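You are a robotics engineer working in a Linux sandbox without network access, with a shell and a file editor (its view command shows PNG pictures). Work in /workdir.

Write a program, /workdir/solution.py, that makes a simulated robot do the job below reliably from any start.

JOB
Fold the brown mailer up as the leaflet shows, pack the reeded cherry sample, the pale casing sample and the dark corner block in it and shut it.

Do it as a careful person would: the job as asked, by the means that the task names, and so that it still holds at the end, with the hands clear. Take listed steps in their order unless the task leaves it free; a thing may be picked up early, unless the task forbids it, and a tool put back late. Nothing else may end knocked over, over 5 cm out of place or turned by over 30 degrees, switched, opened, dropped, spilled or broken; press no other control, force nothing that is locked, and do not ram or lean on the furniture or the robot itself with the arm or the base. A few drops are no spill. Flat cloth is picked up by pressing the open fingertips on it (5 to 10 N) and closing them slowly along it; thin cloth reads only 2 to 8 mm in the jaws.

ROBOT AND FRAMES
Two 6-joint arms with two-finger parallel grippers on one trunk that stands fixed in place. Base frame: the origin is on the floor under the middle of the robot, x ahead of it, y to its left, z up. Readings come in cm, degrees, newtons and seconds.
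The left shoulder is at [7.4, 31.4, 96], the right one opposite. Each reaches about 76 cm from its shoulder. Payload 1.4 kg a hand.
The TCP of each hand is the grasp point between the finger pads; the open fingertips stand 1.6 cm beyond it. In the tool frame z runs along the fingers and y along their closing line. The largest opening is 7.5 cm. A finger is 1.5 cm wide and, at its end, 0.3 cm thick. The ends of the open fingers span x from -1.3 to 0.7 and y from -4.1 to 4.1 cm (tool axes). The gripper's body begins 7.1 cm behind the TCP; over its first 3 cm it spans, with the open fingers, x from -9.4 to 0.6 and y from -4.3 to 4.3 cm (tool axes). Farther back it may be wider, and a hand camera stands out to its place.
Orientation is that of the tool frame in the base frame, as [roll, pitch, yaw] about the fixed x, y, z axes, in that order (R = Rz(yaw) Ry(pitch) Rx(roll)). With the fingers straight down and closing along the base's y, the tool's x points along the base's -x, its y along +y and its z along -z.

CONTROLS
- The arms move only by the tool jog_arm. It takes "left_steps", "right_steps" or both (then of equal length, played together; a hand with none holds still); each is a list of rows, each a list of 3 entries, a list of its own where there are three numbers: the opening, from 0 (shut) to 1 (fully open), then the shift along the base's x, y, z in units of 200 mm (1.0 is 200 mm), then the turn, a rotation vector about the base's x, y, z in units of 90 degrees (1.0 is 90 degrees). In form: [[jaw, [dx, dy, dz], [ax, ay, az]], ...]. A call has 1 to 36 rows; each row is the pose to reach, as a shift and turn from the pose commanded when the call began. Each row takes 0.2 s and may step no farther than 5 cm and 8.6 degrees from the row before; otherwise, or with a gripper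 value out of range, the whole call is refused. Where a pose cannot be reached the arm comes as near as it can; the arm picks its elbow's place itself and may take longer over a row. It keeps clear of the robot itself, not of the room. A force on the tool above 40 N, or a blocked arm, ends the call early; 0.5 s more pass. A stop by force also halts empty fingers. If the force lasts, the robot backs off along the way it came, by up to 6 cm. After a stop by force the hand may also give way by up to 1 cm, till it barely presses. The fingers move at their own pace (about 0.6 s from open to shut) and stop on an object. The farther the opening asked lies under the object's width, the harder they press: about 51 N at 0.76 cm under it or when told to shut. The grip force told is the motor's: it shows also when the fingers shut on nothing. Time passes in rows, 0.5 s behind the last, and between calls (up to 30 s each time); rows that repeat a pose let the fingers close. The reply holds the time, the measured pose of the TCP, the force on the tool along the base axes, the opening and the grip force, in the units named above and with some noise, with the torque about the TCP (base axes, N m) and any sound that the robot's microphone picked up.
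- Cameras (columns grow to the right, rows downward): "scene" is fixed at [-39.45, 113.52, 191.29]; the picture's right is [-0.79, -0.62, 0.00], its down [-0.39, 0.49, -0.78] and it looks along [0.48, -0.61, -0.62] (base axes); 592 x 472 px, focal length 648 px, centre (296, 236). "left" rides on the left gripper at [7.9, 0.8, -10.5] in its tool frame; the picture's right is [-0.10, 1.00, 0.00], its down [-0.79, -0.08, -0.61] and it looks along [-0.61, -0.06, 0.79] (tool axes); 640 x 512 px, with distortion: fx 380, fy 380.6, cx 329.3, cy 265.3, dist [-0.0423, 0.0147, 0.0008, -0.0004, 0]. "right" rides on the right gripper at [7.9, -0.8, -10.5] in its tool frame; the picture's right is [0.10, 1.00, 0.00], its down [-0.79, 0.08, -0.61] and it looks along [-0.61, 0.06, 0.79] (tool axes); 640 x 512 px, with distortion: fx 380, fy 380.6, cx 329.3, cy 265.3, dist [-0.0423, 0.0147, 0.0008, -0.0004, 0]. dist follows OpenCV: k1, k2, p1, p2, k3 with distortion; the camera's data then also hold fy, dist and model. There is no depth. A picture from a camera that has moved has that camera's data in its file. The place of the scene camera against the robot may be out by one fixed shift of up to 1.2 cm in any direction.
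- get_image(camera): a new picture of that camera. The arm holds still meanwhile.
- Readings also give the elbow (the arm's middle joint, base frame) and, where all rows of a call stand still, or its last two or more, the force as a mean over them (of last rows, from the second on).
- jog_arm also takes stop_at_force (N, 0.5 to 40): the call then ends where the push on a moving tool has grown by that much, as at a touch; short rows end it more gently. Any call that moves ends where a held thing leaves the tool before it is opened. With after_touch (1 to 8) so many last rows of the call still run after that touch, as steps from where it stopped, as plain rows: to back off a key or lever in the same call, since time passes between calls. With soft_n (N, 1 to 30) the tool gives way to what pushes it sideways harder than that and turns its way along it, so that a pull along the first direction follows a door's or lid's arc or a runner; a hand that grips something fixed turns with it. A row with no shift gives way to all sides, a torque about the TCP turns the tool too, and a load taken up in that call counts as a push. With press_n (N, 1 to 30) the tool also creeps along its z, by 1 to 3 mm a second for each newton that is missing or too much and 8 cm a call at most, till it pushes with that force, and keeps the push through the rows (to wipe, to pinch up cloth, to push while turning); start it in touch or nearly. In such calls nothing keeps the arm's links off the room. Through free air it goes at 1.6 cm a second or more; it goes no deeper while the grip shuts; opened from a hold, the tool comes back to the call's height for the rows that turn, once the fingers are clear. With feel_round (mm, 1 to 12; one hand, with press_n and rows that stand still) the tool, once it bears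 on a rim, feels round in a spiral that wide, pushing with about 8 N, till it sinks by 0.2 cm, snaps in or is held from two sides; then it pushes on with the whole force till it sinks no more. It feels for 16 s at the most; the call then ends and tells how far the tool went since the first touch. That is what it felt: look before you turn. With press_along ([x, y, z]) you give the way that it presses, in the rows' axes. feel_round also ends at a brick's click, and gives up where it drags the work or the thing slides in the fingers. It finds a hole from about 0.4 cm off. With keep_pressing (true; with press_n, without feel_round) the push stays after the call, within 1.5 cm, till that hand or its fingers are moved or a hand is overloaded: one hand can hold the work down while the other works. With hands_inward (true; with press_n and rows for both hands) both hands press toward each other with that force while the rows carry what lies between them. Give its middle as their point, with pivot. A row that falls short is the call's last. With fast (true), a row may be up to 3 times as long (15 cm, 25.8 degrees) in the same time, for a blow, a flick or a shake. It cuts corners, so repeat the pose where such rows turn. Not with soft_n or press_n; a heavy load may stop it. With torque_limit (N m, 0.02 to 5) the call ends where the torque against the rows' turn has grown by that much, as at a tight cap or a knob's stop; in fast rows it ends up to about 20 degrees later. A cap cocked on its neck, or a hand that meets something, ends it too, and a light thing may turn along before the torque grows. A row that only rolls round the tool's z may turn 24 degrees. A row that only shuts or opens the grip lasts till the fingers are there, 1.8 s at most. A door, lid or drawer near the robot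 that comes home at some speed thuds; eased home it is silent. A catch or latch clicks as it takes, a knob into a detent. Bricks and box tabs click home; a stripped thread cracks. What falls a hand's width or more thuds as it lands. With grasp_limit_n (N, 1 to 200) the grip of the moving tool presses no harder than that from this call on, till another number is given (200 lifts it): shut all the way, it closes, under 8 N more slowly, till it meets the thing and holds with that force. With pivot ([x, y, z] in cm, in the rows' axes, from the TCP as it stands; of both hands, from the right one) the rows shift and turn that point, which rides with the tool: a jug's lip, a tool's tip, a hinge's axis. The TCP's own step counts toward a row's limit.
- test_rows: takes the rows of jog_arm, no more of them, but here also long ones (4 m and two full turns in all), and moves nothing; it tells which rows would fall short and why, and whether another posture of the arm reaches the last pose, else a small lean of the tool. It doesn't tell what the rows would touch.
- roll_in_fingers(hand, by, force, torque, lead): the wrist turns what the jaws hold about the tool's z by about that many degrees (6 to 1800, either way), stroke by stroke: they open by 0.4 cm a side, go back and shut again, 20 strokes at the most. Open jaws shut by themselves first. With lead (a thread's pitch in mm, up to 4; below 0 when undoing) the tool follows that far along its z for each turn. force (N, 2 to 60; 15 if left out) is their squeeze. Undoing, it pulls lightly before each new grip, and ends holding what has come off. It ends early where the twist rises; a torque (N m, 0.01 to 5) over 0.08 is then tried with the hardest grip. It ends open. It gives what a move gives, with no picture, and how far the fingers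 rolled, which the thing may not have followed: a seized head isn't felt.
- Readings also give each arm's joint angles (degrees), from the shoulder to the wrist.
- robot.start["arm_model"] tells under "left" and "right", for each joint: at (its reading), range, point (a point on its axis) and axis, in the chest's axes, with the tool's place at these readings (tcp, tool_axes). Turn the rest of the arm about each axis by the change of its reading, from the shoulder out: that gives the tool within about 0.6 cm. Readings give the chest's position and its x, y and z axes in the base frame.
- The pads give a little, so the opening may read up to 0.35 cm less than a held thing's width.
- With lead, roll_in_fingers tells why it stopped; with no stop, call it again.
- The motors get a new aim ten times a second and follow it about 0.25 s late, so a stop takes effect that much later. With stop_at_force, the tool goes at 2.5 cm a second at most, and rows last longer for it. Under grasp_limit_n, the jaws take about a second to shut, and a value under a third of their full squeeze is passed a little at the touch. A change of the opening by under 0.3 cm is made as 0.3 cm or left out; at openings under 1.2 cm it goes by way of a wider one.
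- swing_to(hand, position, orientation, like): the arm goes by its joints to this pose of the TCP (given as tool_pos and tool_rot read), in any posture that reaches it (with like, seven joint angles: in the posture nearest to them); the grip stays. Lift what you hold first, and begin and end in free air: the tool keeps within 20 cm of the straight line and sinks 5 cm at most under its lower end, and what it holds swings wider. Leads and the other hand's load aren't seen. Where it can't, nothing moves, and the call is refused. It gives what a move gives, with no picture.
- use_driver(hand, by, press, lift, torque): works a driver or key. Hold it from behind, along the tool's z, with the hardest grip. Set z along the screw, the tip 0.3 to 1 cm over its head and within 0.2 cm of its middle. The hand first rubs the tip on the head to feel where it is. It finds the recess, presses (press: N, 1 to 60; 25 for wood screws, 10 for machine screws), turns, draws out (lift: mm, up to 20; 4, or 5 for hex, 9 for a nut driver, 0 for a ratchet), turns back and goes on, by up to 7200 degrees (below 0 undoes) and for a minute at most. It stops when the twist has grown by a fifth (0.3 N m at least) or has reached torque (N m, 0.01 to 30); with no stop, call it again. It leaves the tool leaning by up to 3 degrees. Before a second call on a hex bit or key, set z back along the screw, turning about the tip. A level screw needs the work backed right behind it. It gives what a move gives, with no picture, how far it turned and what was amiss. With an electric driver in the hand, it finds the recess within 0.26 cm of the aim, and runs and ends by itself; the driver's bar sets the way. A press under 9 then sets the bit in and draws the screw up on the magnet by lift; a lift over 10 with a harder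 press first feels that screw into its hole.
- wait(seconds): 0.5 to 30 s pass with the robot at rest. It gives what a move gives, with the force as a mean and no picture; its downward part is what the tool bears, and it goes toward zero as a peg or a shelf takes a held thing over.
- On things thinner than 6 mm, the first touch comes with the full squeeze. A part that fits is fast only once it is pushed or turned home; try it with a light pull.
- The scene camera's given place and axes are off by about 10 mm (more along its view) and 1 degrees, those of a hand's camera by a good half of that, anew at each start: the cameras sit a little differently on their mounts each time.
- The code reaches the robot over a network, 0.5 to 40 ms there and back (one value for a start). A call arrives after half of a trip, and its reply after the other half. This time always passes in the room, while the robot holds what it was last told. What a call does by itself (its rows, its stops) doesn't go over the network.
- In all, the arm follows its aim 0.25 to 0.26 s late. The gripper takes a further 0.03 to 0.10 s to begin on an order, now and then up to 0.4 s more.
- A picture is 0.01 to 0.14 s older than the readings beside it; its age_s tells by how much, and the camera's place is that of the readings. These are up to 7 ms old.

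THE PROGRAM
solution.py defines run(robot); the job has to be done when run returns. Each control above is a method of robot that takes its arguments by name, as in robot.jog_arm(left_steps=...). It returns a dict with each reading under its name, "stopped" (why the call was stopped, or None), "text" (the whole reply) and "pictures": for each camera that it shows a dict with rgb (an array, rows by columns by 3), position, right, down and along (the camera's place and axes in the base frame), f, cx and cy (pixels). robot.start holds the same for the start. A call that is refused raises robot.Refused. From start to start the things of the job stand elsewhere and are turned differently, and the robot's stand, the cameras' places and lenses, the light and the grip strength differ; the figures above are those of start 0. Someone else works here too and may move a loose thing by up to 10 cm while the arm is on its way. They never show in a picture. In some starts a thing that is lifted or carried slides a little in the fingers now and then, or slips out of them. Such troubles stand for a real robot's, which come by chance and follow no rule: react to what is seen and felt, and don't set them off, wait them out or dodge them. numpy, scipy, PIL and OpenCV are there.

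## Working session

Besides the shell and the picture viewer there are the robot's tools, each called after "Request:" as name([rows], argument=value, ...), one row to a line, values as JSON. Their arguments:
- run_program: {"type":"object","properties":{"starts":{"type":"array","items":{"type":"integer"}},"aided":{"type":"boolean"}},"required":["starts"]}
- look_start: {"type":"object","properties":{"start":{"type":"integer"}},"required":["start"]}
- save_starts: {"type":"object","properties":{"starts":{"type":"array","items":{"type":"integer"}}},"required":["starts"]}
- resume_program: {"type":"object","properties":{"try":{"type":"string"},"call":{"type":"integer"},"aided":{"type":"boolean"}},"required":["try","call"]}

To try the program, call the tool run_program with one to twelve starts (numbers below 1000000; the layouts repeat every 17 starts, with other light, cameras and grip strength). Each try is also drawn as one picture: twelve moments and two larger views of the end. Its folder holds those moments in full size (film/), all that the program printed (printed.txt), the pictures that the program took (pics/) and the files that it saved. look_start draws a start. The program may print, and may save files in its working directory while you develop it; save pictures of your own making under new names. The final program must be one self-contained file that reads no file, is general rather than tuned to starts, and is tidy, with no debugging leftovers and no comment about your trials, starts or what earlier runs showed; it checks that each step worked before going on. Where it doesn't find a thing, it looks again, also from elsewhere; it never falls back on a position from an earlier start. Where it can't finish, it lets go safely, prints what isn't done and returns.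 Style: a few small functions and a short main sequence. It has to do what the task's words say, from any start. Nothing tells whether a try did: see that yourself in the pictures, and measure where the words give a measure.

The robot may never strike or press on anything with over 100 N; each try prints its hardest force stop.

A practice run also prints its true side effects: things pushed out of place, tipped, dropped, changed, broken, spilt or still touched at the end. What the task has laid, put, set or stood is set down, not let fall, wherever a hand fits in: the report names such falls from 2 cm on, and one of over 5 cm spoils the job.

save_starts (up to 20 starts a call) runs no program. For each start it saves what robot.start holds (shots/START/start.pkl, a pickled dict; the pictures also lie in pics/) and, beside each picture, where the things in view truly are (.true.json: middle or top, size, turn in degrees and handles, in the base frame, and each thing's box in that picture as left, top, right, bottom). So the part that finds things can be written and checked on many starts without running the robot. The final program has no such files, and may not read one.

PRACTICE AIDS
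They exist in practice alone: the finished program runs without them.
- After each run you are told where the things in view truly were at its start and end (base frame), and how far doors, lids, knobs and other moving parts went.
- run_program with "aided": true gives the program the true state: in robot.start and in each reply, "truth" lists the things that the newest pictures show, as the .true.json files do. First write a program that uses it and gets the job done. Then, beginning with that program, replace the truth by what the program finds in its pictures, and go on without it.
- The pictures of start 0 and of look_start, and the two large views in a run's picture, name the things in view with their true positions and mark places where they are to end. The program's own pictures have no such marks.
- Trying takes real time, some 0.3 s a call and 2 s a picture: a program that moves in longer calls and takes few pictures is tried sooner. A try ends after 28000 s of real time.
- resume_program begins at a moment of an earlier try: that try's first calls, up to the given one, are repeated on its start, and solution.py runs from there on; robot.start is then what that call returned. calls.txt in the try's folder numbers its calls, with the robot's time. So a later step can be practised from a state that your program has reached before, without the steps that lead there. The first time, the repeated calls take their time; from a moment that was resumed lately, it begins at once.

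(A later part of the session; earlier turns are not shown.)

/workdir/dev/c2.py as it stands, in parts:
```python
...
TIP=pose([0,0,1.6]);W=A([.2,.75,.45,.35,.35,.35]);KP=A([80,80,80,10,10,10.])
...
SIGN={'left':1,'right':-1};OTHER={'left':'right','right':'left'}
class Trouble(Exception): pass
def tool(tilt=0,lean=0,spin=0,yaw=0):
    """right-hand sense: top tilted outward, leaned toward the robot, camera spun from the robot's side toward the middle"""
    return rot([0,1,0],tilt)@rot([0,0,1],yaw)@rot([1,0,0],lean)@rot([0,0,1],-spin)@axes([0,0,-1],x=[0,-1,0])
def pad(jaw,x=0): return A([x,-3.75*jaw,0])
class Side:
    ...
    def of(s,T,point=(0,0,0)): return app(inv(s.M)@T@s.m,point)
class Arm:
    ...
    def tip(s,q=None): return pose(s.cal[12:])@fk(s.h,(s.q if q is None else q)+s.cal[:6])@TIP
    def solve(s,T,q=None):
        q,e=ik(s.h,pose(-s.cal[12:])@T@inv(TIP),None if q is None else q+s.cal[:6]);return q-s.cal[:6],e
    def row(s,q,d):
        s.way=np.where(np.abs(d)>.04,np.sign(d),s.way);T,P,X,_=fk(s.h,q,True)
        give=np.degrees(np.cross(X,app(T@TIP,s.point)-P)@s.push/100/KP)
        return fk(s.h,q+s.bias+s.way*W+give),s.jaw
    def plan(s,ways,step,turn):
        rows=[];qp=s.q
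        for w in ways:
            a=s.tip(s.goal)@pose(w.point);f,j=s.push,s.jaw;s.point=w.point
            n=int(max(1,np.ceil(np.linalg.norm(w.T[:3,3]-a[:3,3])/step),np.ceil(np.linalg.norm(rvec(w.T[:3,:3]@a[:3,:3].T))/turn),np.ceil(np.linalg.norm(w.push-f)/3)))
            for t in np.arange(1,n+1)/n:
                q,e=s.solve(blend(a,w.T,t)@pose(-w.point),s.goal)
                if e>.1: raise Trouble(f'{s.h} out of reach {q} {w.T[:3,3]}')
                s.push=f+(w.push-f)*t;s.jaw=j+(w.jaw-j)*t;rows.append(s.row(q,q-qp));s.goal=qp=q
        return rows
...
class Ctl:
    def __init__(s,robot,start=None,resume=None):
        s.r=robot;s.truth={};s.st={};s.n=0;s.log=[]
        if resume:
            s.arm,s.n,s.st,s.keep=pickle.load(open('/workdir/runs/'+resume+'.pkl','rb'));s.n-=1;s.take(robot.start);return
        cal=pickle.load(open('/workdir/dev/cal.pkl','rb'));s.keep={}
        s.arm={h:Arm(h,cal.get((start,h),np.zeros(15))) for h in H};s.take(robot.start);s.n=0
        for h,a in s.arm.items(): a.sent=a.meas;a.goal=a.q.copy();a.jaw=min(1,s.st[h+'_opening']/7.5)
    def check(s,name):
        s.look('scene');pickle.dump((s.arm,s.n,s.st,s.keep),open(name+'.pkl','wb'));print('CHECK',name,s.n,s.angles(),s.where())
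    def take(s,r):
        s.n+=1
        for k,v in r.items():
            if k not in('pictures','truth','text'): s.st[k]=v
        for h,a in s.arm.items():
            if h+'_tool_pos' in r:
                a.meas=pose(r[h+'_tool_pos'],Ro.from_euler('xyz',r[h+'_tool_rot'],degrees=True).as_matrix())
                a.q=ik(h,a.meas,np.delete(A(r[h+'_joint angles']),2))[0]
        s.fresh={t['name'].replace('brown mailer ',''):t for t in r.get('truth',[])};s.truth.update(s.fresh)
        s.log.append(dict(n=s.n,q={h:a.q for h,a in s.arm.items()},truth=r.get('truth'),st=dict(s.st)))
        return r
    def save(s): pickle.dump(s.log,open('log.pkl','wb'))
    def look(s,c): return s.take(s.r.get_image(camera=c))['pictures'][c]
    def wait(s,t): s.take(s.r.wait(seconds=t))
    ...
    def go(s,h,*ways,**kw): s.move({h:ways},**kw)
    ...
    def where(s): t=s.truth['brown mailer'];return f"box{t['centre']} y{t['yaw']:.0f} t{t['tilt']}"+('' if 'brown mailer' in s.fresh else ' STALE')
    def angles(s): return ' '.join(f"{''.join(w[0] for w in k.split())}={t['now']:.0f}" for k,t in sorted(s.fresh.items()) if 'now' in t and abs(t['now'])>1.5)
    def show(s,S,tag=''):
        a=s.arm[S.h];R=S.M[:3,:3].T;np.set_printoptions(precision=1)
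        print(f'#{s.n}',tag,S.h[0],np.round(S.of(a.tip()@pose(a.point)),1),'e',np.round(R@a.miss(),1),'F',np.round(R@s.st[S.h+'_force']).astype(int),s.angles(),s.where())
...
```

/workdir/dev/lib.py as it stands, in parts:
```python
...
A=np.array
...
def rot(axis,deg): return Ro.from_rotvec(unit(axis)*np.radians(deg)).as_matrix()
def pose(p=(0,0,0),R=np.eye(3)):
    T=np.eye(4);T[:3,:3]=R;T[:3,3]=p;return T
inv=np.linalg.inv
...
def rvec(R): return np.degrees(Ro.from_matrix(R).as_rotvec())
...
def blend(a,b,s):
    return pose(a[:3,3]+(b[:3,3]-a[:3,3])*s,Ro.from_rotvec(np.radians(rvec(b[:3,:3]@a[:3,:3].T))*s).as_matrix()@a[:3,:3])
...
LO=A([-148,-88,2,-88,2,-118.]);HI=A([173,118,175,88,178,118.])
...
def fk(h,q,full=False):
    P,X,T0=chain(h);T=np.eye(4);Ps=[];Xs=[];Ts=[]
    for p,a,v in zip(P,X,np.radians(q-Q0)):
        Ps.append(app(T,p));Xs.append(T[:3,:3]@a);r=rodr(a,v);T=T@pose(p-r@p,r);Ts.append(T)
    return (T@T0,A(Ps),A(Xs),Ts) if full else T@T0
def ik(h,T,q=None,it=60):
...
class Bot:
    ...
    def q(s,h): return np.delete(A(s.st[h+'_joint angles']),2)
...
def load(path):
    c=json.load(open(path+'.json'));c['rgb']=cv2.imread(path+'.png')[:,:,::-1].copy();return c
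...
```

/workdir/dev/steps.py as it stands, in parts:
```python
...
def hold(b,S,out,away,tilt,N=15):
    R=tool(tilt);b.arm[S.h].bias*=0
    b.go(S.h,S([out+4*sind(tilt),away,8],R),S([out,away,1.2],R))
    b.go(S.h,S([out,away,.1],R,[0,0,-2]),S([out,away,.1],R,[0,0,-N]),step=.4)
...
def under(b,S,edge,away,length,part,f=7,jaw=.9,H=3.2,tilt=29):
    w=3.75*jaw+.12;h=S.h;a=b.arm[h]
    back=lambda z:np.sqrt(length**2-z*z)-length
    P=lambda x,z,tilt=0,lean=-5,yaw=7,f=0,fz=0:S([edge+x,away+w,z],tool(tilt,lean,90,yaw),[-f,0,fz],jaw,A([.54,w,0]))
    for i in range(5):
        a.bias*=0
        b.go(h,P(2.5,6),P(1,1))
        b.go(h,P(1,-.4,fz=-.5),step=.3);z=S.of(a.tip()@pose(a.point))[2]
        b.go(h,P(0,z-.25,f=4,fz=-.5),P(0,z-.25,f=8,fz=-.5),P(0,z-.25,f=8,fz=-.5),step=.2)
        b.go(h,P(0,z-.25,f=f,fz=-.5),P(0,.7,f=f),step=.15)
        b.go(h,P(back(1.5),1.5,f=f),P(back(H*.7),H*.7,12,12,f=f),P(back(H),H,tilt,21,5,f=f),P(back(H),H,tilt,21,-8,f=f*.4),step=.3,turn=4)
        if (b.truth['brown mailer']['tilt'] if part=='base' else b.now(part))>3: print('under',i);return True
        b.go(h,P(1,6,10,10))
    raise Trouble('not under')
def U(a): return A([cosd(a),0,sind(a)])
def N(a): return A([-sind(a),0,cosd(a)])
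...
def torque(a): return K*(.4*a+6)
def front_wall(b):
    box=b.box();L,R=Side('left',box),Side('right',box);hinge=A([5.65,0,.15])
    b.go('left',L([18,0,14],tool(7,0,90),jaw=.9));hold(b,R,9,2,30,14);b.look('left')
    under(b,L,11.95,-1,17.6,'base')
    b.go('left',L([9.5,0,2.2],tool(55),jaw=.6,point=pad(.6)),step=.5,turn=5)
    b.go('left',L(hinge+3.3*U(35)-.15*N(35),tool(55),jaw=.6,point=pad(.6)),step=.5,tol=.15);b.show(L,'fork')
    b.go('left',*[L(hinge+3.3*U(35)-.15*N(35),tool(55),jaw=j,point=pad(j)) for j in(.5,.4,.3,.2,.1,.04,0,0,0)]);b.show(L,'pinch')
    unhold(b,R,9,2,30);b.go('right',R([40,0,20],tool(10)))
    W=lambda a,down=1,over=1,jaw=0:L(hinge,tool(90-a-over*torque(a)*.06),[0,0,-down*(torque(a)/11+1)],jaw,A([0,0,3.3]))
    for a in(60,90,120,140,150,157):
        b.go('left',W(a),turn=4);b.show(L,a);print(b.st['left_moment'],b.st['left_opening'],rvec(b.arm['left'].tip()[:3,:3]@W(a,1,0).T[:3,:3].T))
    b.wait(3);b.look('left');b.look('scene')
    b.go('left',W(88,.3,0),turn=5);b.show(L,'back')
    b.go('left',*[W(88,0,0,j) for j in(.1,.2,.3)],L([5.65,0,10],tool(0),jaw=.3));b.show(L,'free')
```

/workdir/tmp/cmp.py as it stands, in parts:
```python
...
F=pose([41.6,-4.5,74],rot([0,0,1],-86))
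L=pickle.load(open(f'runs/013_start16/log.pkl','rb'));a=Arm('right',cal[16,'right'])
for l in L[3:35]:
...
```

Request:
resume_program(try="023_start16", call=54, aided=true)

```text
start 16: the program ran to its end; ended at 166 s after 27 calls; force stops 0; side effects: sample box front is still touched; picture: runs/027_start16/film.png
truly, at the start (base frame, cm): brown mailer middle [41.6, -4.5, 74.1], turned -86.0 degrees; reeded cherry sample middle [33.2, 26.8, 74.9], turned 104.0 degrees; brown mailer inside top [42.0, -4.5, 74.3], turned -86.0 degrees; pale casing sample middle [57.8, 17.8, 74.9], turned -105.0 degrees; dark corner block middle [48.6, -40.5, 74.9], turned -137.0 degrees; brown mailer right front ear middle [33.8, -17.1, 74.1], turned to -0.0 degrees (shut 90.0, open 0.0); brown mailer right outer wall middle [42.5, -17.5, 74.1], turned to -0.0 degrees (shut 90.0, open 0.0); brown mailer right wall top middle [42.8, -20.9, 74.1], turned to 0.0 degrees (shut 90.0, open 0.0); brown mailer right inner wall middle [43.1, -24.4, 74.1], turned to 0.0 degrees (shut 90.0, open 0.0); brown mailer front wall middle [32.8, -5.2, 74.1], turned to 0.0 degrees (shut 90.0, open 0.0); brown mailer right back ear middle [51.1, -15.8, 74.1], turned to 0.0 degrees (shut 90.0, open 0.0); brown mailer left front ear middle [32.0, 6.8, 74.1], turned to -0.0 degrees (shut 90.0, open 0.0); brown mailer left inner wall middle [40.1, 15.4, 74.1], turned to 0.0 degrees (shut 90.0, open 0.0); brown mailer left wall top middle [40.3, 11.9, 74.1], turned to 0.0 degrees (shut 90.0, open 0.0); brown mailer left outer wall middle [40.6, 8.5, 74.1], turned to -0.0 degrees (shut 90.0, open 0.0); brown mailer back wall middle [50.4, -3.8, 74.1], turned to -0.0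 degrees (shut 90.0, open 0.0)
truly, at the end (base frame, cm): brown mailer middle [42.0, -2.0, 74.5], turned -179.0 degrees; reeded cherry sample middle [38.2, 28.9, 74.9], turned 86.0 degrees; brown mailer inside top [42.0, -2.4, 74.6], turned -179.0 degrees; pale casing sample middle [61.4, 17.8, 74.9], turned -82.0 degrees; dark corner block middle [48.6, -40.5, 74.9], turned -137.0 degrees; brown mailer front wall middle [41.8, 6.8, 75.0], turned to 1.2 degrees (shut 90.0, open 0.0); brown mailer right front ear middle [29.8, 6.4, 75.0], turned to 0.1 degrees (shut 90.0, open 0.0); brown mailer left front ear middle [53.8, 6.9, 75.0], turned to 0.1 degrees (shut 90.0, open 0.0); brown mailer right outer wall middle [29.0, -2.3, 74.5], turned to 0.2 degrees (shut 90.0, open 0.0); brown mailer left outer wall middle [55.0, -1.7, 74.5], turned to 0.2 degrees (shut 90.0, open 0.0); brown mailer tuck flap middle [42.5, -27.5, 77.1], turned to 0.0 degrees (shut 90.0, open 0.0); brown mailer right wall top middle [25.5, -2.4, 74.5], turned to 0.2 degrees (shut 90.0, open 0.0); brown mailer back wall middle [42.1, -10.8, 74.6], turned to 11.4 degrees (shut 90.0, open 0.0); brown mailer left wall top middle [58.4, -1.6, 74.5], turned to -0.1 degrees (shut 90.0, open 0.0); brown mailer right inner wall middle [22.0, -2.4, 74.5], turned to 0.1 degrees (shut 90.0, open 0.0); brown mailer lid middle [42.3, -19.3, 75.9], turned to 0.2 degrees (shut 90.0, open 0.0)
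truly, parts that move: brown mailer right front ear turns from 90 (shut) to 0 (open) degrees: -0 at the start, -0 to 0.1 on the way, 0.1 at the end; brown mailer right outer wall turns from 90 (shut) to 0 (open) degrees: -0 at the start, -0 to 0.7 on the way, 0.2 at the end; brown mailer right wall top turns from 90 (shut) to 0 (open) degrees: 0 at the start, 0 to 0.2 on the way, 0.2 at the end; brown mailer right inner wall turns from 90 (shut) to 0 (open) degrees: 0 at the start, 0 to 0.1 on the way, 0.1 at the end; brown mailer front wall turns from 90 (shut) to 0 (open) degrees: 0 at the start, 0 to 8.5 on the way, 1.2 at the end; brown mailer right back ear turns from 90 (shut) to 0 (open) degrees: 0 at the start, 0 to 0.1 on the way, 0.1 at the end; brown mailer left front ear turns from 90 (shut) to 0 (open) degrees: -0 at the start, -0 to 0.1 on the way, 0.1 at the end; brown mailer left inner wall turns from 90 (shut) to 0 (open) degrees: 0 at the start, 0 to 0 on the way, 0 at the end
under 1
#75 fork l [ 7.  -1.   1.7] e [-1.4 -1.1 -0.2] F [ 1 -2 -1] bw=34 fw=5 box[41.9, 7.7, 77.4] y179 t34
#76 pinch l [ 6.8 -1.2  1.6] e [-1.6 -1.2 -0.3] F [ 0 -4  1] bw=20 fw=3 box[41.9, 8.3, 76.1] y179 t20
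#79 60 l [ 4.8 -1.9 -1.3] e [-0.9 -1.7 -1.4] F [ 1 -3 -2] bw=14 box[41.5, 4.8, 75.5] y-180 t14
[-0.09, -0.07, -0.01] 0.0 [ 3.4  2.3 -2.7]
#80 90 l [ 4.4 -2.  -1.2] e [-1.3 -1.9 -1.4] F [ 2 -4  2] bw=12 box[41.6, 1.5, 75.4] y-179 t12
[-0.06, -0.03, -0.08] 0.0 [ 3.2  2.7 -2.7]
#81 120 l [ 3.  -1.5 -2.4] e [-2.5 -1.5 -2.5] F [ 7 -6  2] bw=11 box[42.0, -2.0, 74.5] y-179 t3
[-0.11, -0.01, -0.04] 0.0 [ 0.3  0.6 -0.9]
TROUBLE left out of reach [ 38.2  74.7  42.6  82.2 121.8  47.1] [41.6 15.1 74.2]
```

```bash
cd /workdir; cat > tmp/lg2.py <<'E'
import sys; sys.path.insert(0,'/workdir/dev')
from c2 import *
import glob
r=glob.glob('/workdir/runs/%03d_*'%int(sys.argv[1]))[0];h=sys.argv[2];lo,hi=int(sys.argv[3]),int(sys.argv[4])
L=pickle.load(open(r+'/log.pkl','rb'));a=Arm(h,pickle.load(open('/workdir/dev/cal.pkl','rb'))[16,h]);np.set_printoptions(precision=1)
for e in L:
    if lo<=e['n']<=hi:
        T=a.tip(e['q'][h]);tr={t['name'].replace('brown mailer ',''):t for t in e['truth'] or []}
        print(e['n'],T[:3,3],'q',e['q'][h].round(0),'F',A(e['st'][h+'_force']).round(0),e['st'][h+'_opening'],' '.join(f"{''.join(w[0] for w in k.split())}={t['now']:.0f}" for k,t in tr.items() if abs(t.get('now',0))>1.5))
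E
python tmp/lg2.py 27 left 64 78; tail -n 22 runs/027_start16/calls.txt | cut -c1-200 | head -12; python dev/mont.py 27 3 0.8 f4 f5 f6 f7 f8 f9
```

```text
64 [40.5 23.4 79.2] q [ -2.  17. 130.  17.  78.  83.] F [-1. -0. -2.] 6.7 
65 [40.4 23.4 75.2] q [  4.  32. 114.  33.  89.  87.] F [0. 1. 2.] 6.7 
66 [40.3 23.5 73.8] q [  4.  34. 114.  31.  90.  87.] F [0. 1. 4.] 6.7 
67 [40.5 22.  73.9] q [  6.  34. 114.  31.  88.  88.] F [-2.  9.  3.] 6.66 
68 [40.6 22.1 75.1] q [  6.  33. 113.  33.  88.  89.] F [ 1.  6. -2.] 6.7 bw=3
69 [40.3 21.2 75.7] q [ -4.  24. 148. -19.  65. 102.] F [ 1.  8. -3.] 6.7 bw=11 fw=4
70 [42.3 18.8 77.5] q [ -5.  44. 105.  27.  37.  -7.] F [-4.  2.  1.] 4.49 bw=24 fw=6
71 [42.2 18.4 77.3] q [ -5.  44. 107.  24.  36.  -4.] F [ 2. 12.  2.] 4.49 bw=23 fw=6
72 [42.3 17.7 78.2] q [ -4.  43. 107.  24.  35.  -3.] F [ 2. 13.  3.] 4.49 bw=26 fw=8
73 [42.2 17.4 78.5] q [ -4.  43. 107.  25.  34.  -3.] F [-4. 12.  7.] 4.49 bw=27 fw=8
74 [40.6 15.  77.4] q [  0.  45. 108.  24.  34.  -3.] F [-3.  1.  3.] 4.49 bw=34 fw=5
75 [40.5 15.2 77.6] q [  0.  45. 107.  25.  34.  -4.] F [-2.  1. -1.] 4.49 bw=34 fw=5
76 [40.3 16.3 75.6] q [ -1.  48. 106.  25.  34.  -7.] F [-4. -0.  1.] 0.0 bw=20 fw=3
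77 [40.4 16.3 75.6] q [ -1.  48. 106.  25.  34.  -7.] F [-2. -1.  1.] 0.0 fw=2 bw=16
78 [40.4 16.3 75.6] q [ -1.  48. 106.  25.  34.  -7.] F [-1. -2.  1.] 0.0 fw=2 bw=15
60 117.9 s jog_arm
61 120.2 s jog_arm
62 123.0 s jog_arm
63 127.4 s jog_arm
64 128.8 s jog_arm
65 130.5 s jog_arm
66 132.1 s jog_arm
67 134.4 s jog_arm
68 137.2 s jog_arm
69 141.7 s jog_arm
70 146.3 s jog_arm
71 147.4 s jog_arm
6
```

View /workdir/tmp/m.png

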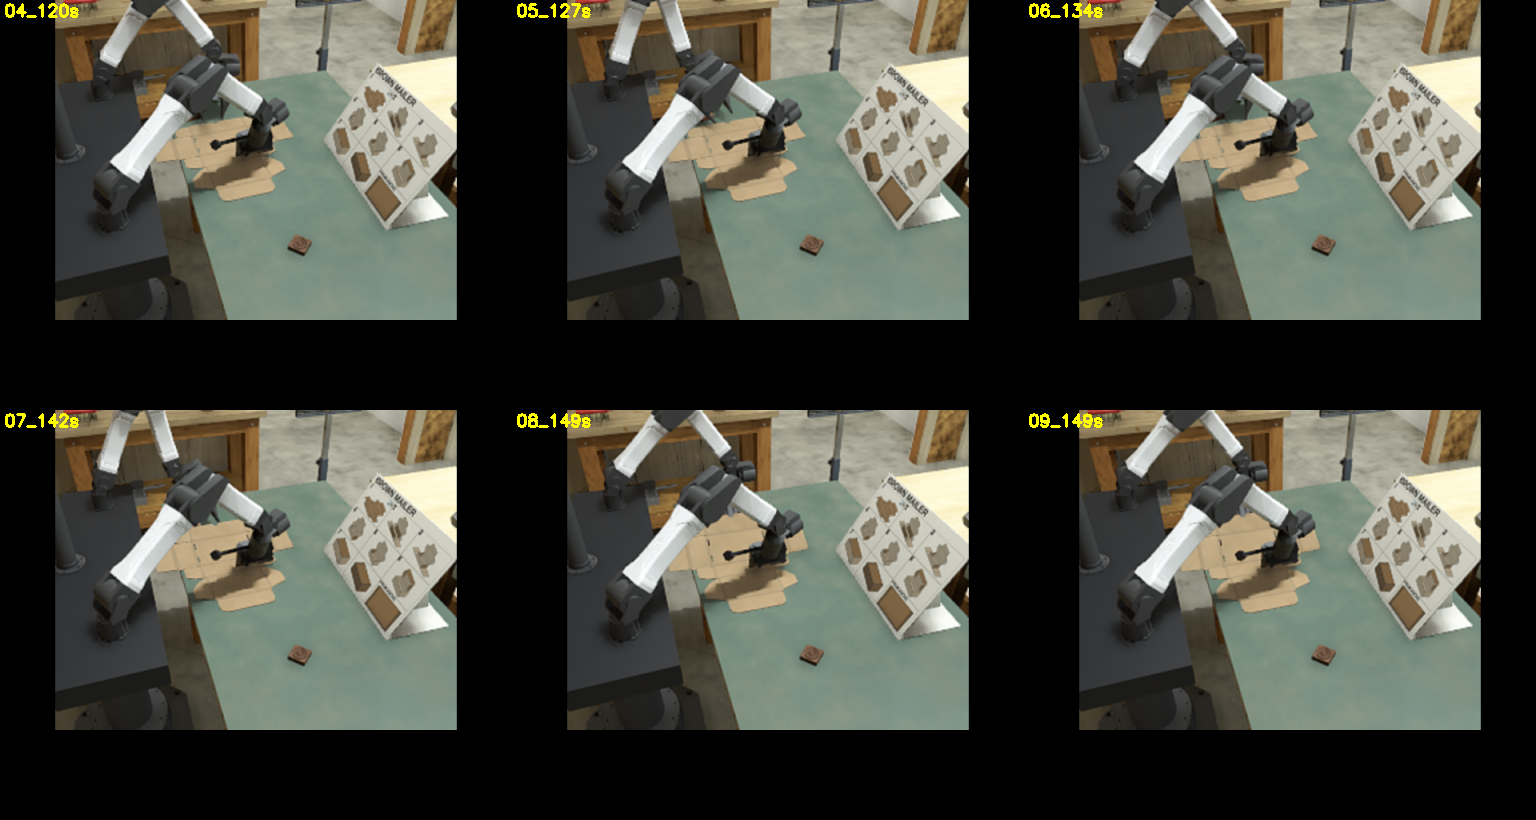

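```bash
cd /workdir; python - <<'E'
s=open('dev/steps.py').read()
s=s.replace("""print('under',i);return True
        b.go(h,P(1,6,10,10))
""","""
            print('under',i);p=A([.54,-w,-2.2]);c=S.of(a.tip(a.goal),p)+[0,0,.5]
            b.go(h,S(c,tool(tilt,21,90,-13),jaw=jaw,point=p),S(c+[0,0,.5],tool(22,33,90,-10),jaw=jaw,point=p),turn=5)
            b.go(h,S([edge-2.5,0,2.6],tool(55),jaw=.7,point=pad(.7)),step=.5,turn=5);return
        b.go(h,P(1,6,10,10))
""")
a=s.index('def front_wall')
s=s[:a]+'''def prefold(b):
    box=b.box();L,R=Side('left',box),Side('right',box);pivot=A([-5.65,0,.15])
    b.go('left',L([18,0,14],tool(7,0,90),jaw=.9));hold(b,R,8.5,0,48,18);b.look('left')
    under(b,L,11.95,-1,17.6,'base');b.show(L,'fork')
    b.go('left',*[L(pivot+17.6*U(a),tool(56),jaw=.7,point=pad(.7)+[0,0,-2.4]) for a in(18,26,33)]);b.show(L,'raised')
    b.go('left',*[L(pivot+14.6*U(33),tool(56),jaw=j,point=pad(j)) for j in(.7,.5,.4,.3,.2,.1,.04,0,0,0)]);b.show(L,'pinch')
    W=lambda base,wall,f=0,jaw=0,down=0:L(pivot+11.3*U(base),tool(90-base-wall),f*N(base)-[0,0,down],jaw,A([0,0,3.3]))
    b.go('left',*[W(a,0,torque(a)/11.3) for a in range(45,116,10)]);b.show(L,'up');b.wait(2.5);b.show(L,'up');b.look('scene')
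    b.go('left',*[W(a,0) for a in(100,85,63)]);b.show(L,'back')
    b.go('right',R([8.5,0,.3],tool(48)),R([12,0,4],tool(48)),R([32,0,10],tool(30)),R([38,0,22],tool(10)))
    b.go('left',W(45,25),W(25,55),W(0,90,down=3),turn=5);b.show(L,'down')
    b.go('left',W(0,122,down=5),turn=4);b.wait(2.5);b.show(L,'front');print(b.st['left_moment'],b.st['left_opening'])
    b.go('left',W(0,66),*[W(0,66,jaw=j) for j in(.1,.2,.3)],L(-pivot+9*U(66),tool(24),jaw=.3),L([16,0,14],tool(24),jaw=0));b.look('scene');b.show(L,'free')
def overfold(b,h,rest,part):
    box=b.box();S,O=Side(h,box),Side(OTHER[h],box);hinge=A([5.65,0,.15]);r=5.2;aw=-2.5 if part=='front wall' else 0
    for k in H: b.arm[k].bias*=0
    b.go(O.h,O([17,0,6],tool(58)),O([9,0,1.2],tool(58)),O([6.5,0,.8],tool(58)))
    b.go(O.h,O([6.3,0,0],tool(58),[0,0,-3]),O([6.3,0,0],tool(58),[0,0,-12]),step=.4)
    def P(a,load=1,rr=r):
        F=load*K*max(0,min(a-rest,.4*a+6))/r;down=np.interp(a,[70,100,125,157],[.6,.6,.6,.3])
        return S(hinge+rr*U(a)-.35*N(a)+[0,aw,0],tool(np.interp(a,[60,90,120,157],[58,45,25,0])),F*(N(a)-down*U(a)))
    b.go(h,S([18,aw,5],tool(58)),P(rest-15))
    for a in(90,110,135):
        b.go(h,*[P(x) for x in np.arange(max(rest,a-25)+5,a+1,5)],step=.4);b.show(S,a)
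    b.go(O.h,O([6.3,0,.3],tool(58)),O([10,0,1.5],tool(58)),O([32,0,8],tool(30)));b.show(S,'alone')
    for a in(147,157):
        b.go(h,P(a),step=.4);b.show(S,a)
    b.wait(3);b.show(S,'held');b.look(h)
    rest=88;b.go(h,*[P(a) for a in range(150,60,-10)],S([16,aw,6],tool(58)),step=.6);b.look('scene');b.show(S,'free')
'''
open('dev/steps.py','w').write(s)
E
cat > solution.py <<'E'
import sys; sys.path.insert(0,'/workdir/dev')
from steps import *
def run(robot):
    b=Ctl(robot,resume='023_start16/o1')
    try:
        prefold(b);b.check('pre')
        overfold(b,'left',66,'front wall');b.check('front')
    except Trouble as e: print('TROUBLE',e)
    b.save()
E
```

```text
(no output)
```

Request:
resume_program(try="023_start16", call=54, aided=true)

```text
start 16: the program ran to its end; ended at 152 s after 19 calls; force stops 0; side effects: sample box front is still touched; sample box back is still touched; picture: runs/028_start16/film.png
truly, at the start (base frame, cm): brown mailer middle [41.6, -4.5, 74.1], turned -86.0 degrees; reeded cherry sample middle [33.2, 26.8, 74.9], turned 104.0 degrees; brown mailer inside top [42.0, -4.5, 74.3], turned -86.0 degrees; pale casing sample middle [57.8, 17.8, 74.9], turned -105.0 degrees; dark corner block middle [48.6, -40.5, 74.9], turned -137.0 degrees; brown mailer right front ear middle [33.8, -17.1, 74.1], turned to -0.0 degrees (shut 90.0, open 0.0); brown mailer right outer wall middle [42.5, -17.5, 74.1], turned to -0.0 degrees (shut 90.0, open 0.0); brown mailer right wall top middle [42.8, -20.9, 74.1], turned to 0.0 degrees (shut 90.0, open 0.0); brown mailer right inner wall middle [43.1, -24.4, 74.1], turned to 0.0 degrees (shut 90.0, open 0.0); brown mailer front wall middle [32.8, -5.2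, 74.1], turned to 0.0 degrees (shut 90.0, open 0.0); brown mailer right back ear middle [51.1, -15.8, 74.1], turned to 0.0 degrees (shut 90.0, open 0.0); brown mailer left front ear middle [32.0, 6.8, 74.1], turned to -0.0 degrees (shut 90.0, open 0.0); brown mailer left inner wall middle [40.1, 15.4, 74.1], turned to 0.0 degrees (shut 90.0, open 0.0); brown mailer left wall top middle [40.3, 11.9, 74.1], turned to 0.0 degrees (shut 90.0, open 0.0); brown mailer left outer wall middle [40.6, 8.5, 74.1], turned to -0.0 degrees (shut 90.0, open 0.0); brown mailer back wall middle [50.4, -3.8, 74.1], turned to -0.0 degrees (shut 90.0, open 0.0)
truly, at the end (base frame, cm): brown mailer middle [41.7, 8.7, 77.0], turned -180.0 degrees; reeded cherry sample middle [33.1, 26.3, 74.9], turned 106.0 degrees; brown mailer inside top [41.7, 8.2, 77.0], turned -180.0 degrees; pale casing sample middle [61.4, 17.8, 74.9], turned -82.0 degrees; dark corner block middle [48.6, -40.5, 74.9], turned -137.0 degrees; brown mailer back wall middle [41.8, 0.6, 74.2], turned to 30.2 degrees (shut 90.0, open 0.0); brown mailer front wall middle [41.7, 16.1, 81.7], turned to 4.5 degrees (shut 90.0, open 0.0); brown mailer lid middle [41.9, -8.0, 74.2], turned to 0.4 degrees (shut 90.0, open 0.0); brown mailer right front ear middle [29.7, 15.9, 81.7], turned to 0.1 degrees (shut 90.0, open 0.0); brown mailer left back ear middle [53.8, 0.9, 74.2], turned to 0.2 degrees (shut 90.0, open 0.0); brown mailer right back ear middle [29.8, 0.7, 74.2], turned to 0.1 degrees (shut 90.0, open 0.0); brown mailer left front ear middle [53.7, 16.1, 81.6], turned to 0.1 degrees (shut 90.0, open 0.0); brown mailer left lid wing middle [52.9, -7.9, 74.2], turned to 0.2 degrees (shut 90.0, open 0.0); brown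 mailer right lid wing middle [30.8, -8.1, 74.2], turned to 0.1 degrees (shut 90.0, open 0.0); brown mailer tuck flap middle [41.9, -16.3, 74.2], turned to -0.0 degrees (shut 90.0, open 0.0); brown mailer left outer wall middle [54.7, 8.7, 77.1], turned to 1.3 degrees (shut 90.0, open 0.0)
truly, parts that move: brown mailer right front ear turns from 90 (shut) to 0 (open) degrees: -0 at the start, -0 to 0.1 on the way, 0.1 at the end; brown mailer right outer wall turns from 90 (shut) to 0 (open) degrees: -0 at the start, -0 to 0.4 on the way, 0.4 at the end; brown mailer right wall top turns from 90 (shut) to 0 (open) degrees: 0 at the start, 0 to 0.2 on the way, 0.2 at the end; brown mailer right inner wall turns from 90 (shut) to 0 (open) degrees: 0 at the start, 0 to 0 on the way, 0 at the end; brown mailer front wall turns from 90 (shut) to 0 (open) degrees: 0 at the start, 0 to 5.3 on the way, 4.5 at the end; brown mailer right back ear turns from 90 (shut) to 0 (open) degrees: 0 at the start, 0 to 0.1 on the way, 0.1 at the end; brown mailer left front ear turns from 90 (shut) to 0 (open) degrees: -0 at the start, -0 to 0.1 on the way, 0.1 at the end; brown mailer left inner wall turns from 90 (shut) to 0 (open) degrees: 0 at the start, 0 to 0 on the way, 0 at the end
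under 1
#71 fork l [ 9.9 -0.6  2. ] e [ 0.4 -0.5 -0.7] F [-1 -7  1] bw=10 fw=4 box[41.7, 9.4, 75.2] y-180 t10
#72 raised l [ 9.8 -0.3  8.8] e [ 0.7 -0.3 -1. ] F [ 2  1 -1] bw=28 fw=5 box[41.7, 8.8, 76.8] y-180 t28
#73 pinch l [ 7.2 -0.1  7.7] e [ 0.6 -0.1 -0.4] F [ 0 -4  1] bw=30 fw=4 box[41.7, 8.7, 77.0] y-180 t31
TROUBLE left out of reach [40.1 69.4 10.8 82.2 97.  40.4] [41.8  0.9 85.1]
```

```bash
cd /workdir; cat > tmp/reach.py <<'E'
import sys; sys.path.insert(0,'/workdir/dev')
from steps import *
a=Arm('left',np.zeros(15));pivot=A([-5.65,0,.15])
for x,y in((41,10),(38,12),(41,15)):
  for lean in (0,15,25):
    L=Side('left',pose([x,y,74],rot([0,0,1],180)));o=[];q=None
    for base,wall in((33,0),(90,0),(105,0),(115,0),(0,90),(0,122)):
        w=L(pivot+11.3*U(base),tool(90-base-wall,lean),point=A([0,0,3.3]));q,e=a.solve(w.T@pose(-w.point),q);o.append(f'{q[2]:.0f}/{q[3]:.0f}'+('!' if e>.1 else ''))
    print(x,y,lean,o)
E
python tmp/reach.py
python - <<'E'
s=open('/workdir/dev/c2.py').read()
s=s.replace("truth=r.get('truth'),st=dict(s.st)))","truth=r.get('truth'),st=dict(s.st),cmd={h:(getattr(a,'sent',None),a.way.copy(),a.push.copy()) for h,a in s.arm.items() if h+'_tool_pos' in r}))")
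open('/workdir/dev/c2.py','w').write(s)
E
```

```text
41 10 0 ['99/42', '53/78', '3/88!', '3/88!', '2/88!', '2/88!']
41 10 15 ['125/4', '81/55', '48/79', '2/88!', '2/88!', '2/88!']
41 10 25 ['140/-22', '95/42', '69/63', '40/84', '125/8', '101/37']
38 12 0 ['106/44', '71/71', '32/88!', '32/82!', '102/42', '77/67']
38 12 15 ['130/8', '93/52', '68/71', '39/88!', '122/20', '99/47']
38 12 25 ['145/-19', '105/39', '82/59', '62/75', '135/5', '111/32']
41 15 0 ['92/55', '66/73', '26/88!', '27/84!', '95/45', '74/66']
41 15 15 ['119/20', '91/51', '68/69', '44/86', '117/21', '98/43']
41 15 25 ['135/-7', '104/38', '84/55', '66/69', '131/5', '112/26']
```

```bash
cd /workdir; python - <<'E'
s=open('dev/steps.py').read()
s=s.replace("tool(56),jaw=.7,point=pad(.7)+[0,0,-2.4]) for a in(18,26,33)]","tool(54,a-12),jaw=.7,point=pad(.7)+[0,0,-2.4]) for a in(18,26,34)]")
s=s.replace("L(pivot+14.6*U(33),tool(56),jaw=j","L(pivot+14.5*U(33),tool(55,22),jaw=j")
s=s.replace("W=lambda base,wall,f=0,jaw=0,down=0:L(pivot+11.3*U(base),tool(90-base-wall),f*N(base)-[0,0,down],jaw,A([0,0,3.3]))","W=lambda base,wall,f=0,jaw=0,down=0,x=0:L(pivot+11.3*U(base)+3.2*U(base+wall)+[x,0,0],tool(90-base-wall,22),f*N(base)-[0,0,down],jaw)")
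s=s.replace("b.go('left',W(0,66),*[W(0,66,jaw=j) for j in(.1,.2,.3)],L(-pivot+9*U(66),tool(24),jaw=.3),L([16,0,14],tool(24),jaw=0))","x=1-box[1,3];b.go('left',W(0,66),W(0,66,x=x),*[W(0,66,jaw=j,x=x) for j in(.1,.2,.3)],L(-pivot+9*U(66)+[x,0,0],tool(24,22),jaw=.3),L([16+x,0,14],tool(24),jaw=0))")
s=s.replace("[58,45,25,0]))","[58,45,25,0]),np.interp(a,[60,120],[0,12]))")
open('dev/steps.py','w').write(s)
E
```

```text
(no output)
```

Request:
resume_program(try="023_start16", call=54, aided=true)

```text
start 16: the program ran to its end; ended at 153 s after 19 calls; force stops 0; side effects: sample box front is still touched; sample box back is still touched; picture: runs/029_start16/film.png
truly, at the start (base frame, cm): brown mailer middle [41.6, -4.5, 74.1], turned -86.0 degrees; reeded cherry sample middle [33.2, 26.8, 74.9], turned 104.0 degrees; brown mailer inside top [42.0, -4.5, 74.3], turned -86.0 degrees; pale casing sample middle [57.8, 17.8, 74.9], turned -105.0 degrees; dark corner block middle [48.6, -40.5, 74.9], turned -137.0 degrees; brown mailer right front ear middle [33.8, -17.1, 74.1], turned to -0.0 degrees (shut 90.0, open 0.0); brown mailer right outer wall middle [42.5, -17.5, 74.1], turned to -0.0 degrees (shut 90.0, open 0.0); brown mailer right wall top middle [42.8, -20.9, 74.1], turned to 0.0 degrees (shut 90.0, open 0.0); brown mailer right inner wall middle [43.1, -24.4, 74.1], turned to 0.0 degrees (shut 90.0, open 0.0); brown mailer front wall middle [32.8, -5.2, 74.1], turned to 0.0 degrees (shut 90.0, open 0.0); brown mailer right back ear middle [51.1, -15.8, 74.1], turned to 0.0 degrees (shut 90.0, open 0.0); brown mailer left front ear middle [32.0, 6.8, 74.1], turned to -0.0 degrees (shut 90.0, open 0.0); brown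 mailer left inner wall middle [40.1, 15.4, 74.1], turned to 0.0 degrees (shut 90.0, open 0.0); brown mailer left wall top middle [40.3, 11.9, 74.1], turned to 0.0 degrees (shut 90.0, open 0.0); brown mailer left outer wall middle [40.6, 8.5, 74.1], turned to -0.0 degrees (shut 90.0, open 0.0); brown mailer back wall middle [50.4, -3.8, 74.1], turned to -0.0 degrees (shut 90.0, open 0.0)
truly, at the end (base frame, cm): brown mailer middle [41.7, 8.7, 77.1], turned -179.0 degrees; reeded cherry sample middle [33.1, 26.2, 74.9], turned 107.0 degrees; brown mailer inside top [41.7, 8.2, 77.0], turned -179.0 degrees; pale casing sample middle [61.4, 17.8, 74.9], turned -82.0 degrees; dark corner block middle [48.6, -40.5, 74.9], turned -137.0 degrees; brown mailer back wall middle [41.8, 0.6, 74.2], turned to 30.6 degrees (shut 90.0, open 0.0); brown mailer front wall middle [41.7, 16.0, 81.8], turned to 4.9 degrees (shut 90.0, open 0.0); brown mailer lid middle [41.9, -8.0, 74.2], turned to 0.4 degrees (shut 90.0, open 0.0); brown mailer right front ear middle [29.7, 15.8, 81.7], turned to 0.1 degrees (shut 90.0, open 0.0); brown mailer left back ear middle [53.8, 0.9, 74.2], turned to 0.2 degrees (shut 90.0, open 0.0); brown mailer right back ear middle [29.8, 0.7, 74.2], turned to 0.1 degrees (shut 90.0, open 0.0); brown mailer left front ear middle [53.7, 16.1, 81.7], turned to 0.1 degrees (shut 90.0, open 0.0); brown mailer left lid wing middle [52.9, -7.9, 74.2], turned to 0.2 degrees (shut 90.0, open 0.0); brown mailer right lid wing middle [30.8, -8.1, 74.2], turned to 0.1 degrees (shut 90.0, open 0.0); brown mailer tuck flap middle [41.9, -16.3, 74.2], turned to -0.0 degrees (shut 90.0, open 0.0); brown mailer left outer wall middle [54.7, 8.7, 77.1], turned to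 1.3 degrees (shut 90.0, open 0.0)
truly, parts that move: brown mailer right front ear turns from 90 (shut) to 0 (open) degrees: -0 at the start, -0 to 0.1 on the way, 0.1 at the end; brown mailer right outer wall turns from 90 (shut) to 0 (open) degrees: -0 at the start, -0 to 0.4 on the way, 0.4 at the end; brown mailer right wall top turns from 90 (shut) to 0 (open) degrees: 0 at the start, 0 to 0.2 on the way, 0.2 at the end; brown mailer right inner wall turns from 90 (shut) to 0 (open) degrees: 0 at the start, 0 to 0 on the way, 0 at the end; brown mailer front wall turns from 90 (shut) to 0 (open) degrees: 0 at the start, 0 to 5.1 on the way, 4.9 at the end; brown mailer right back ear turns from 90 (shut) to 0 (open) degrees: 0 at the start, 0 to 0.1 on the way, 0.1 at the end; brown mailer left front ear turns from 90 (shut) to 0 (open) degrees: -0 at the start, -0 to 0.1 on the way, 0.1 at the end; brown mailer left inner wall turns from 90 (shut) to 0 (open) degrees: 0 at the start, 0 to 0 on the way, 0 at the end
under 1
#71 fork l [10.  -0.5  2. ] e [ 0.4 -0.4 -0.7] F [-1 -4  0] bw=10 fw=3 box[41.7, 9.4, 75.2] y-179 t10
#72 raised l [ 9.4 -0.2  9.3] e [ 0.5 -0.2 -0.7] F [ 2  4 -3] bw=30 fw=5 box[41.7, 8.7, 77.0] y-179 t30
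#73 pinch l [7.  0.1 7.7] e [ 0.5  0.1 -0.4] F [0 0 1] bw=31 fw=5 box[41.7, 8.7, 77.1] y-179 t31
TROUBLE left out of reach [ 52.6  75.    6.   82.2 121.9  49. ] [41.9 -2.3 87.3]
```

```bash
cd /workdir; python - <<'E'
s=open('dev/c2.py').read()
s=s.replace("""        q,e=ik(s.h,pose(-s.cal[12:])@T@inv(TIP),None if q is None else q+s.cal[:6]);return q-s.cal[:6],e
""","""        if q is None: q=A([-SIGN[s.h]*np.degrees(np.arctan2(T[1,3]-30*SIGN[s.h],T[0,3]-6)),40,90,45,90,0])
        for i in range(40):
            C,P,X,_=fk(s.h,q+s.cal[:6],True);C=pose(s.cal[12:])@C@TIP@pose(point)
            e=np.r_[T[:3,3]-C[:3,3],5*np.radians(rvec(T[:3,:3]@C[:3,:3].T))]
            J=np.vstack([np.cross(X,C[:3,3]-s.cal[12:]-P).T,5*X.T]);free=np.ones(6)
            for k in range(3):
                F=J*free;d=np.degrees(np.linalg.solve(F.T@F+.3*np.eye(6),F.T@e));stuck=(q<=LOW)&(d<0)|(q>=HIGH)&(d>0)
                if not stuck.any(): break
                free[stuck]=0
            q=np.clip(q+d*min(1,15/max(1e-9,np.abs(d).max())),LOW,HIGH)
            if np.abs(d).max()<.02: break
        return q,np.linalg.norm(e)
""").replace("def solve(s,T,q=None):","def solve(s,T,q=None,point=(0,0,0)):")
s=s.replace("class Trouble","LOW=A([-140,-80,25,-84,6,-114.]);HIGH=A([165,112,168,84,174,114.])\nclass Trouble")
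s=s.replace("q,e=s.solve(blend(a,w.T,t)@pose(-w.point),s.goal)\n                if e>.1:","q,e=s.solve(blend(a,w.T,t),s.goal,w.point)\n                if e>.15 and t==1: print('  near',s.h,round(e,2),q.round())\n                if e>1.5:")
s=s.replace("return fk(s.h,q+s.bias+s.way*W+give),s.jaw","return fk(s.h,np.clip(q+s.bias+s.way*W+give,LO,HI)),s.jaw")
open('dev/c2.py','w').write(s)
E
cat > dev/dry.py <<'E'
"""dry run of solution.py against a mock that just follows commands (checks reach only). usage: dry.py run/name"""
import sys,os; sys.path.insert(0,'/workdir/dev'); sys.path.insert(0,'/workdir'); os.chdir('/workdir/tmp')
from c2 import *
import glob
ck=sys.argv[1];arm,n,st,keep=pickle.load(open('/workdir/runs/'+ck+'.pkl','rb'))
L=pickle.load(open('/workdir/runs/'+ck.split('/')[0]+'/log.pkl','rb'));tr={}
for e in L:
    if e['n']<=n:
        for t in e['truth'] or []: tr[t['name']]=t
class Mock:
    def __init__(s): s.T={h:arm[h].sent for h in H};s.q={h:arm[h].q for h in H};s.start=s.rep()
    def rep(s):
        r=dict(st,stopped=None,truth=list(tr.values()),pictures={c:None for c in('left','right','scene')})
        for h in H:
            s.q[h]=ik(h,s.T[h],s.q[h])[0];r[h+'_tool_pos']=s.T[h][:3,3];r[h+'_tool_rot']=Ro.from_matrix(s.T[h][:3,:3]).as_euler('xyz',True);r[h+'_joint angles']=np.insert(s.q[h],2,0)
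        return r
    def jog_arm(s,**k):
        for h in H:
            if h+'_steps' in k:
                c=s.T[h]
                for j,d,w in k[h+'_steps']:
                    s.T[h]=pose(c[:3,3]+A(d)*20,Ro.from_rotvec(np.radians(A(w)*90)).as_matrix()@c[:3,:3]);s.q[h]=ik(h,s.T[h],s.q[h])[0]
        return s.rep()
    def wait(s,**k): return s.rep()
    get_image=wait
Ctl.show=lambda *a:None;Ctl.check=lambda *a:None;Ctl.dry=True
import solution;solution.run(Mock());print('dry done')
E
sed -i "s/b.now(part))>3:/b.now(part))>3 or hasattr(b,'dry'):/" dev/steps.py
time python dev/dry.py 023_start16/o1
```

```text
under 0
  near left 0.21 [ 53.  63.  30.  84. 122.  48.]
[0.03, -0.07, -0.02] 0.0
dry done
real	0m1.392s
user	0m1.407s
sys	0m0.085s
```

Request:
resume_program(try="023_start16", call=54, aided=true)

```text
start 16: the program ran to its end; ended at 157 s after 20 calls; force stops 0; side effects: sample box front is still touched; sample box back is still touched; picture: runs/030_start16/film.png
truly, at the start (base frame, cm): brown mailer middle [41.6, -4.5, 74.1], turned -86.0 degrees; reeded cherry sample middle [33.2, 26.8, 74.9], turned 104.0 degrees; brown mailer inside top [42.0, -4.5, 74.3], turned -86.0 degrees; pale casing sample middle [57.8, 17.8, 74.9], turned -105.0 degrees; dark corner block middle [48.6, -40.5, 74.9], turned -137.0 degrees; brown mailer right front ear middle [33.8, -17.1, 74.1], turned to -0.0 degrees (shut 90.0, open 0.0); brown mailer right outer wall middle [42.5, -17.5, 74.1], turned to -0.0 degrees (shut 90.0, open 0.0); brown mailer right wall top middle [42.8, -20.9, 74.1], turned to 0.0 degrees (shut 90.0, open 0.0); brown mailer right inner wall middle [43.1, -24.4, 74.1], turned to 0.0 degrees (shut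 90.0, open 0.0); brown mailer front wall middle [32.8, -5.2, 74.1], turned to 0.0 degrees (shut 90.0, open 0.0); brown mailer right back ear middle [51.1, -15.8, 74.1], turned to 0.0 degrees (shut 90.0, open 0.0); brown mailer left front ear middle [32.0, 6.8, 74.1], turned to -0.0 degrees (shut 90.0, open 0.0); brown mailer left inner wall middle [40.1, 15.4, 74.1], turned to 0.0 degrees (shut 90.0, open 0.0); brown mailer left wall top middle [40.3, 11.9, 74.1], turned to 0.0 degrees (shut 90.0, open 0.0); brown mailer left outer wall middle [40.6, 8.5, 74.1], turned to -0.0 degrees (shut 90.0, open 0.0); brown mailer back wall middle [50.4, -3.8, 74.1], turned to -0.0 degrees (shut 90.0, open 0.0)
truly, at the end (base frame, cm): brown mailer middle [41.8, 1.9, 79.6], turned -180.0 degrees; reeded cherry sample middle [33.0, 26.1, 74.9], turned 107.0 degrees; brown mailer inside top [41.8, 1.9, 79.1], turned -180.0 degrees; pale casing sample middle [61.4, 17.8, 74.9], turned -82.0 degrees; dark corner block middle [48.6, -40.5, 74.9], turned -137.0 degrees; brown mailer back wall middle [41.8, 0.6, 74.2], turned to 108.6 degrees (shut 90.0, open 0.0); brown mailer front wall middle [41.8, -0.8, 87.9], turned to -4.5 degrees (shut 90.0, open 0.0); brown mailer lid middle [41.9, -8.0, 74.1], turned to 0.8 degrees (shut 90.0, open 0.0); brown mailer right front ear middle [29.8, -0.8, 87.8], turned to 0.1 degrees (shut 90.0, open 0.0); brown mailer left back ear middle [53.8, 0.8, 74.2], turned to 0.1 degrees (shut 90.0, open 0.0); brown mailer right back ear middle [29.8, 0.7, 74.2], turned to 0.1 degrees (shut 90.0, open 0.0); brown mailer left front ear middle [53.8, -0.6, 87.8], turned to 0.1 degrees (shut 90.0, open 0.0); brown mailer left lid wing middle [52.9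, -8.0, 74.2], turned to 0.2 degrees (shut 90.0, open 0.0); brown mailer right lid wing middle [30.8, -8.1, 74.2], turned to 0.1 degrees (shut 90.0, open 0.0); brown mailer right outer wall middle [28.8, 1.7, 79.5], turned to 1.7 degrees (shut 90.0, open 0.0); brown mailer tuck flap middle [41.9, -16.3, 74.2], turned to -0.0 degrees (shut 90.0, open 0.0)
truly, parts that move: brown mailer right front ear turns from 90 (shut) to 0 (open) degrees: -0 at the start, -0 to 0.1 on the way, 0.1 at the end; brown mailer right outer wall turns from 90 (shut) to 0 (open) degrees: -0 at the start, -0 to 1.7 on the way, 1.7 at the end; brown mailer right wall top turns from 90 (shut) to 0 (open) degrees: 0 at the start, 0 to 0.2 on the way, 0.2 at the end; brown mailer right inner wall turns from 90 (shut) to 0 (open) degrees: 0 at the start, 0 to 0 on the way, 0 at the end; brown mailer front wall turns from 90 (shut) to 0 (open) degrees: 0 at the start, -4.5 to 5.4 on the way, -4.5 at the end; brown mailer right back ear turns from 90 (shut) to 0 (open) degrees: 0 at the start, 0 to 0.1 on the way, 0.1 at the end; brown mailer left front ear turns from 90 (shut) to 0 (open) degrees: -0 at the start, -0 to 0.1 on the way, 0.1 at the end; brown mailer left inner wall turns from 90 (shut) to 0 (open) degrees: 0 at the start, 0 to 0 on the way, 0 at the end
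under 1
#71 fork l [ 9.9 -0.5  2. ] e [ 0.4 -0.4 -0.7] F [ 1  1 -1] bw=10 fw=3 box[41.7, 9.4, 75.1] y-180 t10
#72 raised l [ 9.4 -0.2  9.3] e [ 0.4 -0.2 -0.8] F [ 1  4 -2] bw=30 fw=5 box[41.7, 8.7, 77.0] y-180 t30
#73 pinch l [7.2 0.4 7.8] e [ 0.7  0.4 -0.2] F [1 1 3] bw=30 fw=5 box[41.7, 8.7, 77.0] y-180 t31
  near left 0.21 [ 53.  63.  30.  84. 122.  48.]
TROUBLE call 74: [('left hand out of reach, approached as far as the arm can', 'row 15 (row 15: the arm would meet the other arm; short by 1.5 cm and 4.0 degrees)')]
```

```bash
cd /workdir; python - <<'E'
s=open('dev/steps.py').read()
s=s.replace("range(45,116,10)","range(43,104,10)").replace("for a in(100,85,63)","for a in(85,70,55)").replace("hold(b,R,8.5,0,48,18)","hold(b,R,8.5,0,55,18)").replace("R([8.5,0,.3],tool(48)),R([12,0,4],tool(48))","R([8.5,0,.3],tool(55)),R([12,0,3.5],tool(55))").replace("W(45,25),W(25,55)","W(40,25),W(22,55)")
open('dev/steps.py','w').write(s)
E
```

```text
(no output)
```

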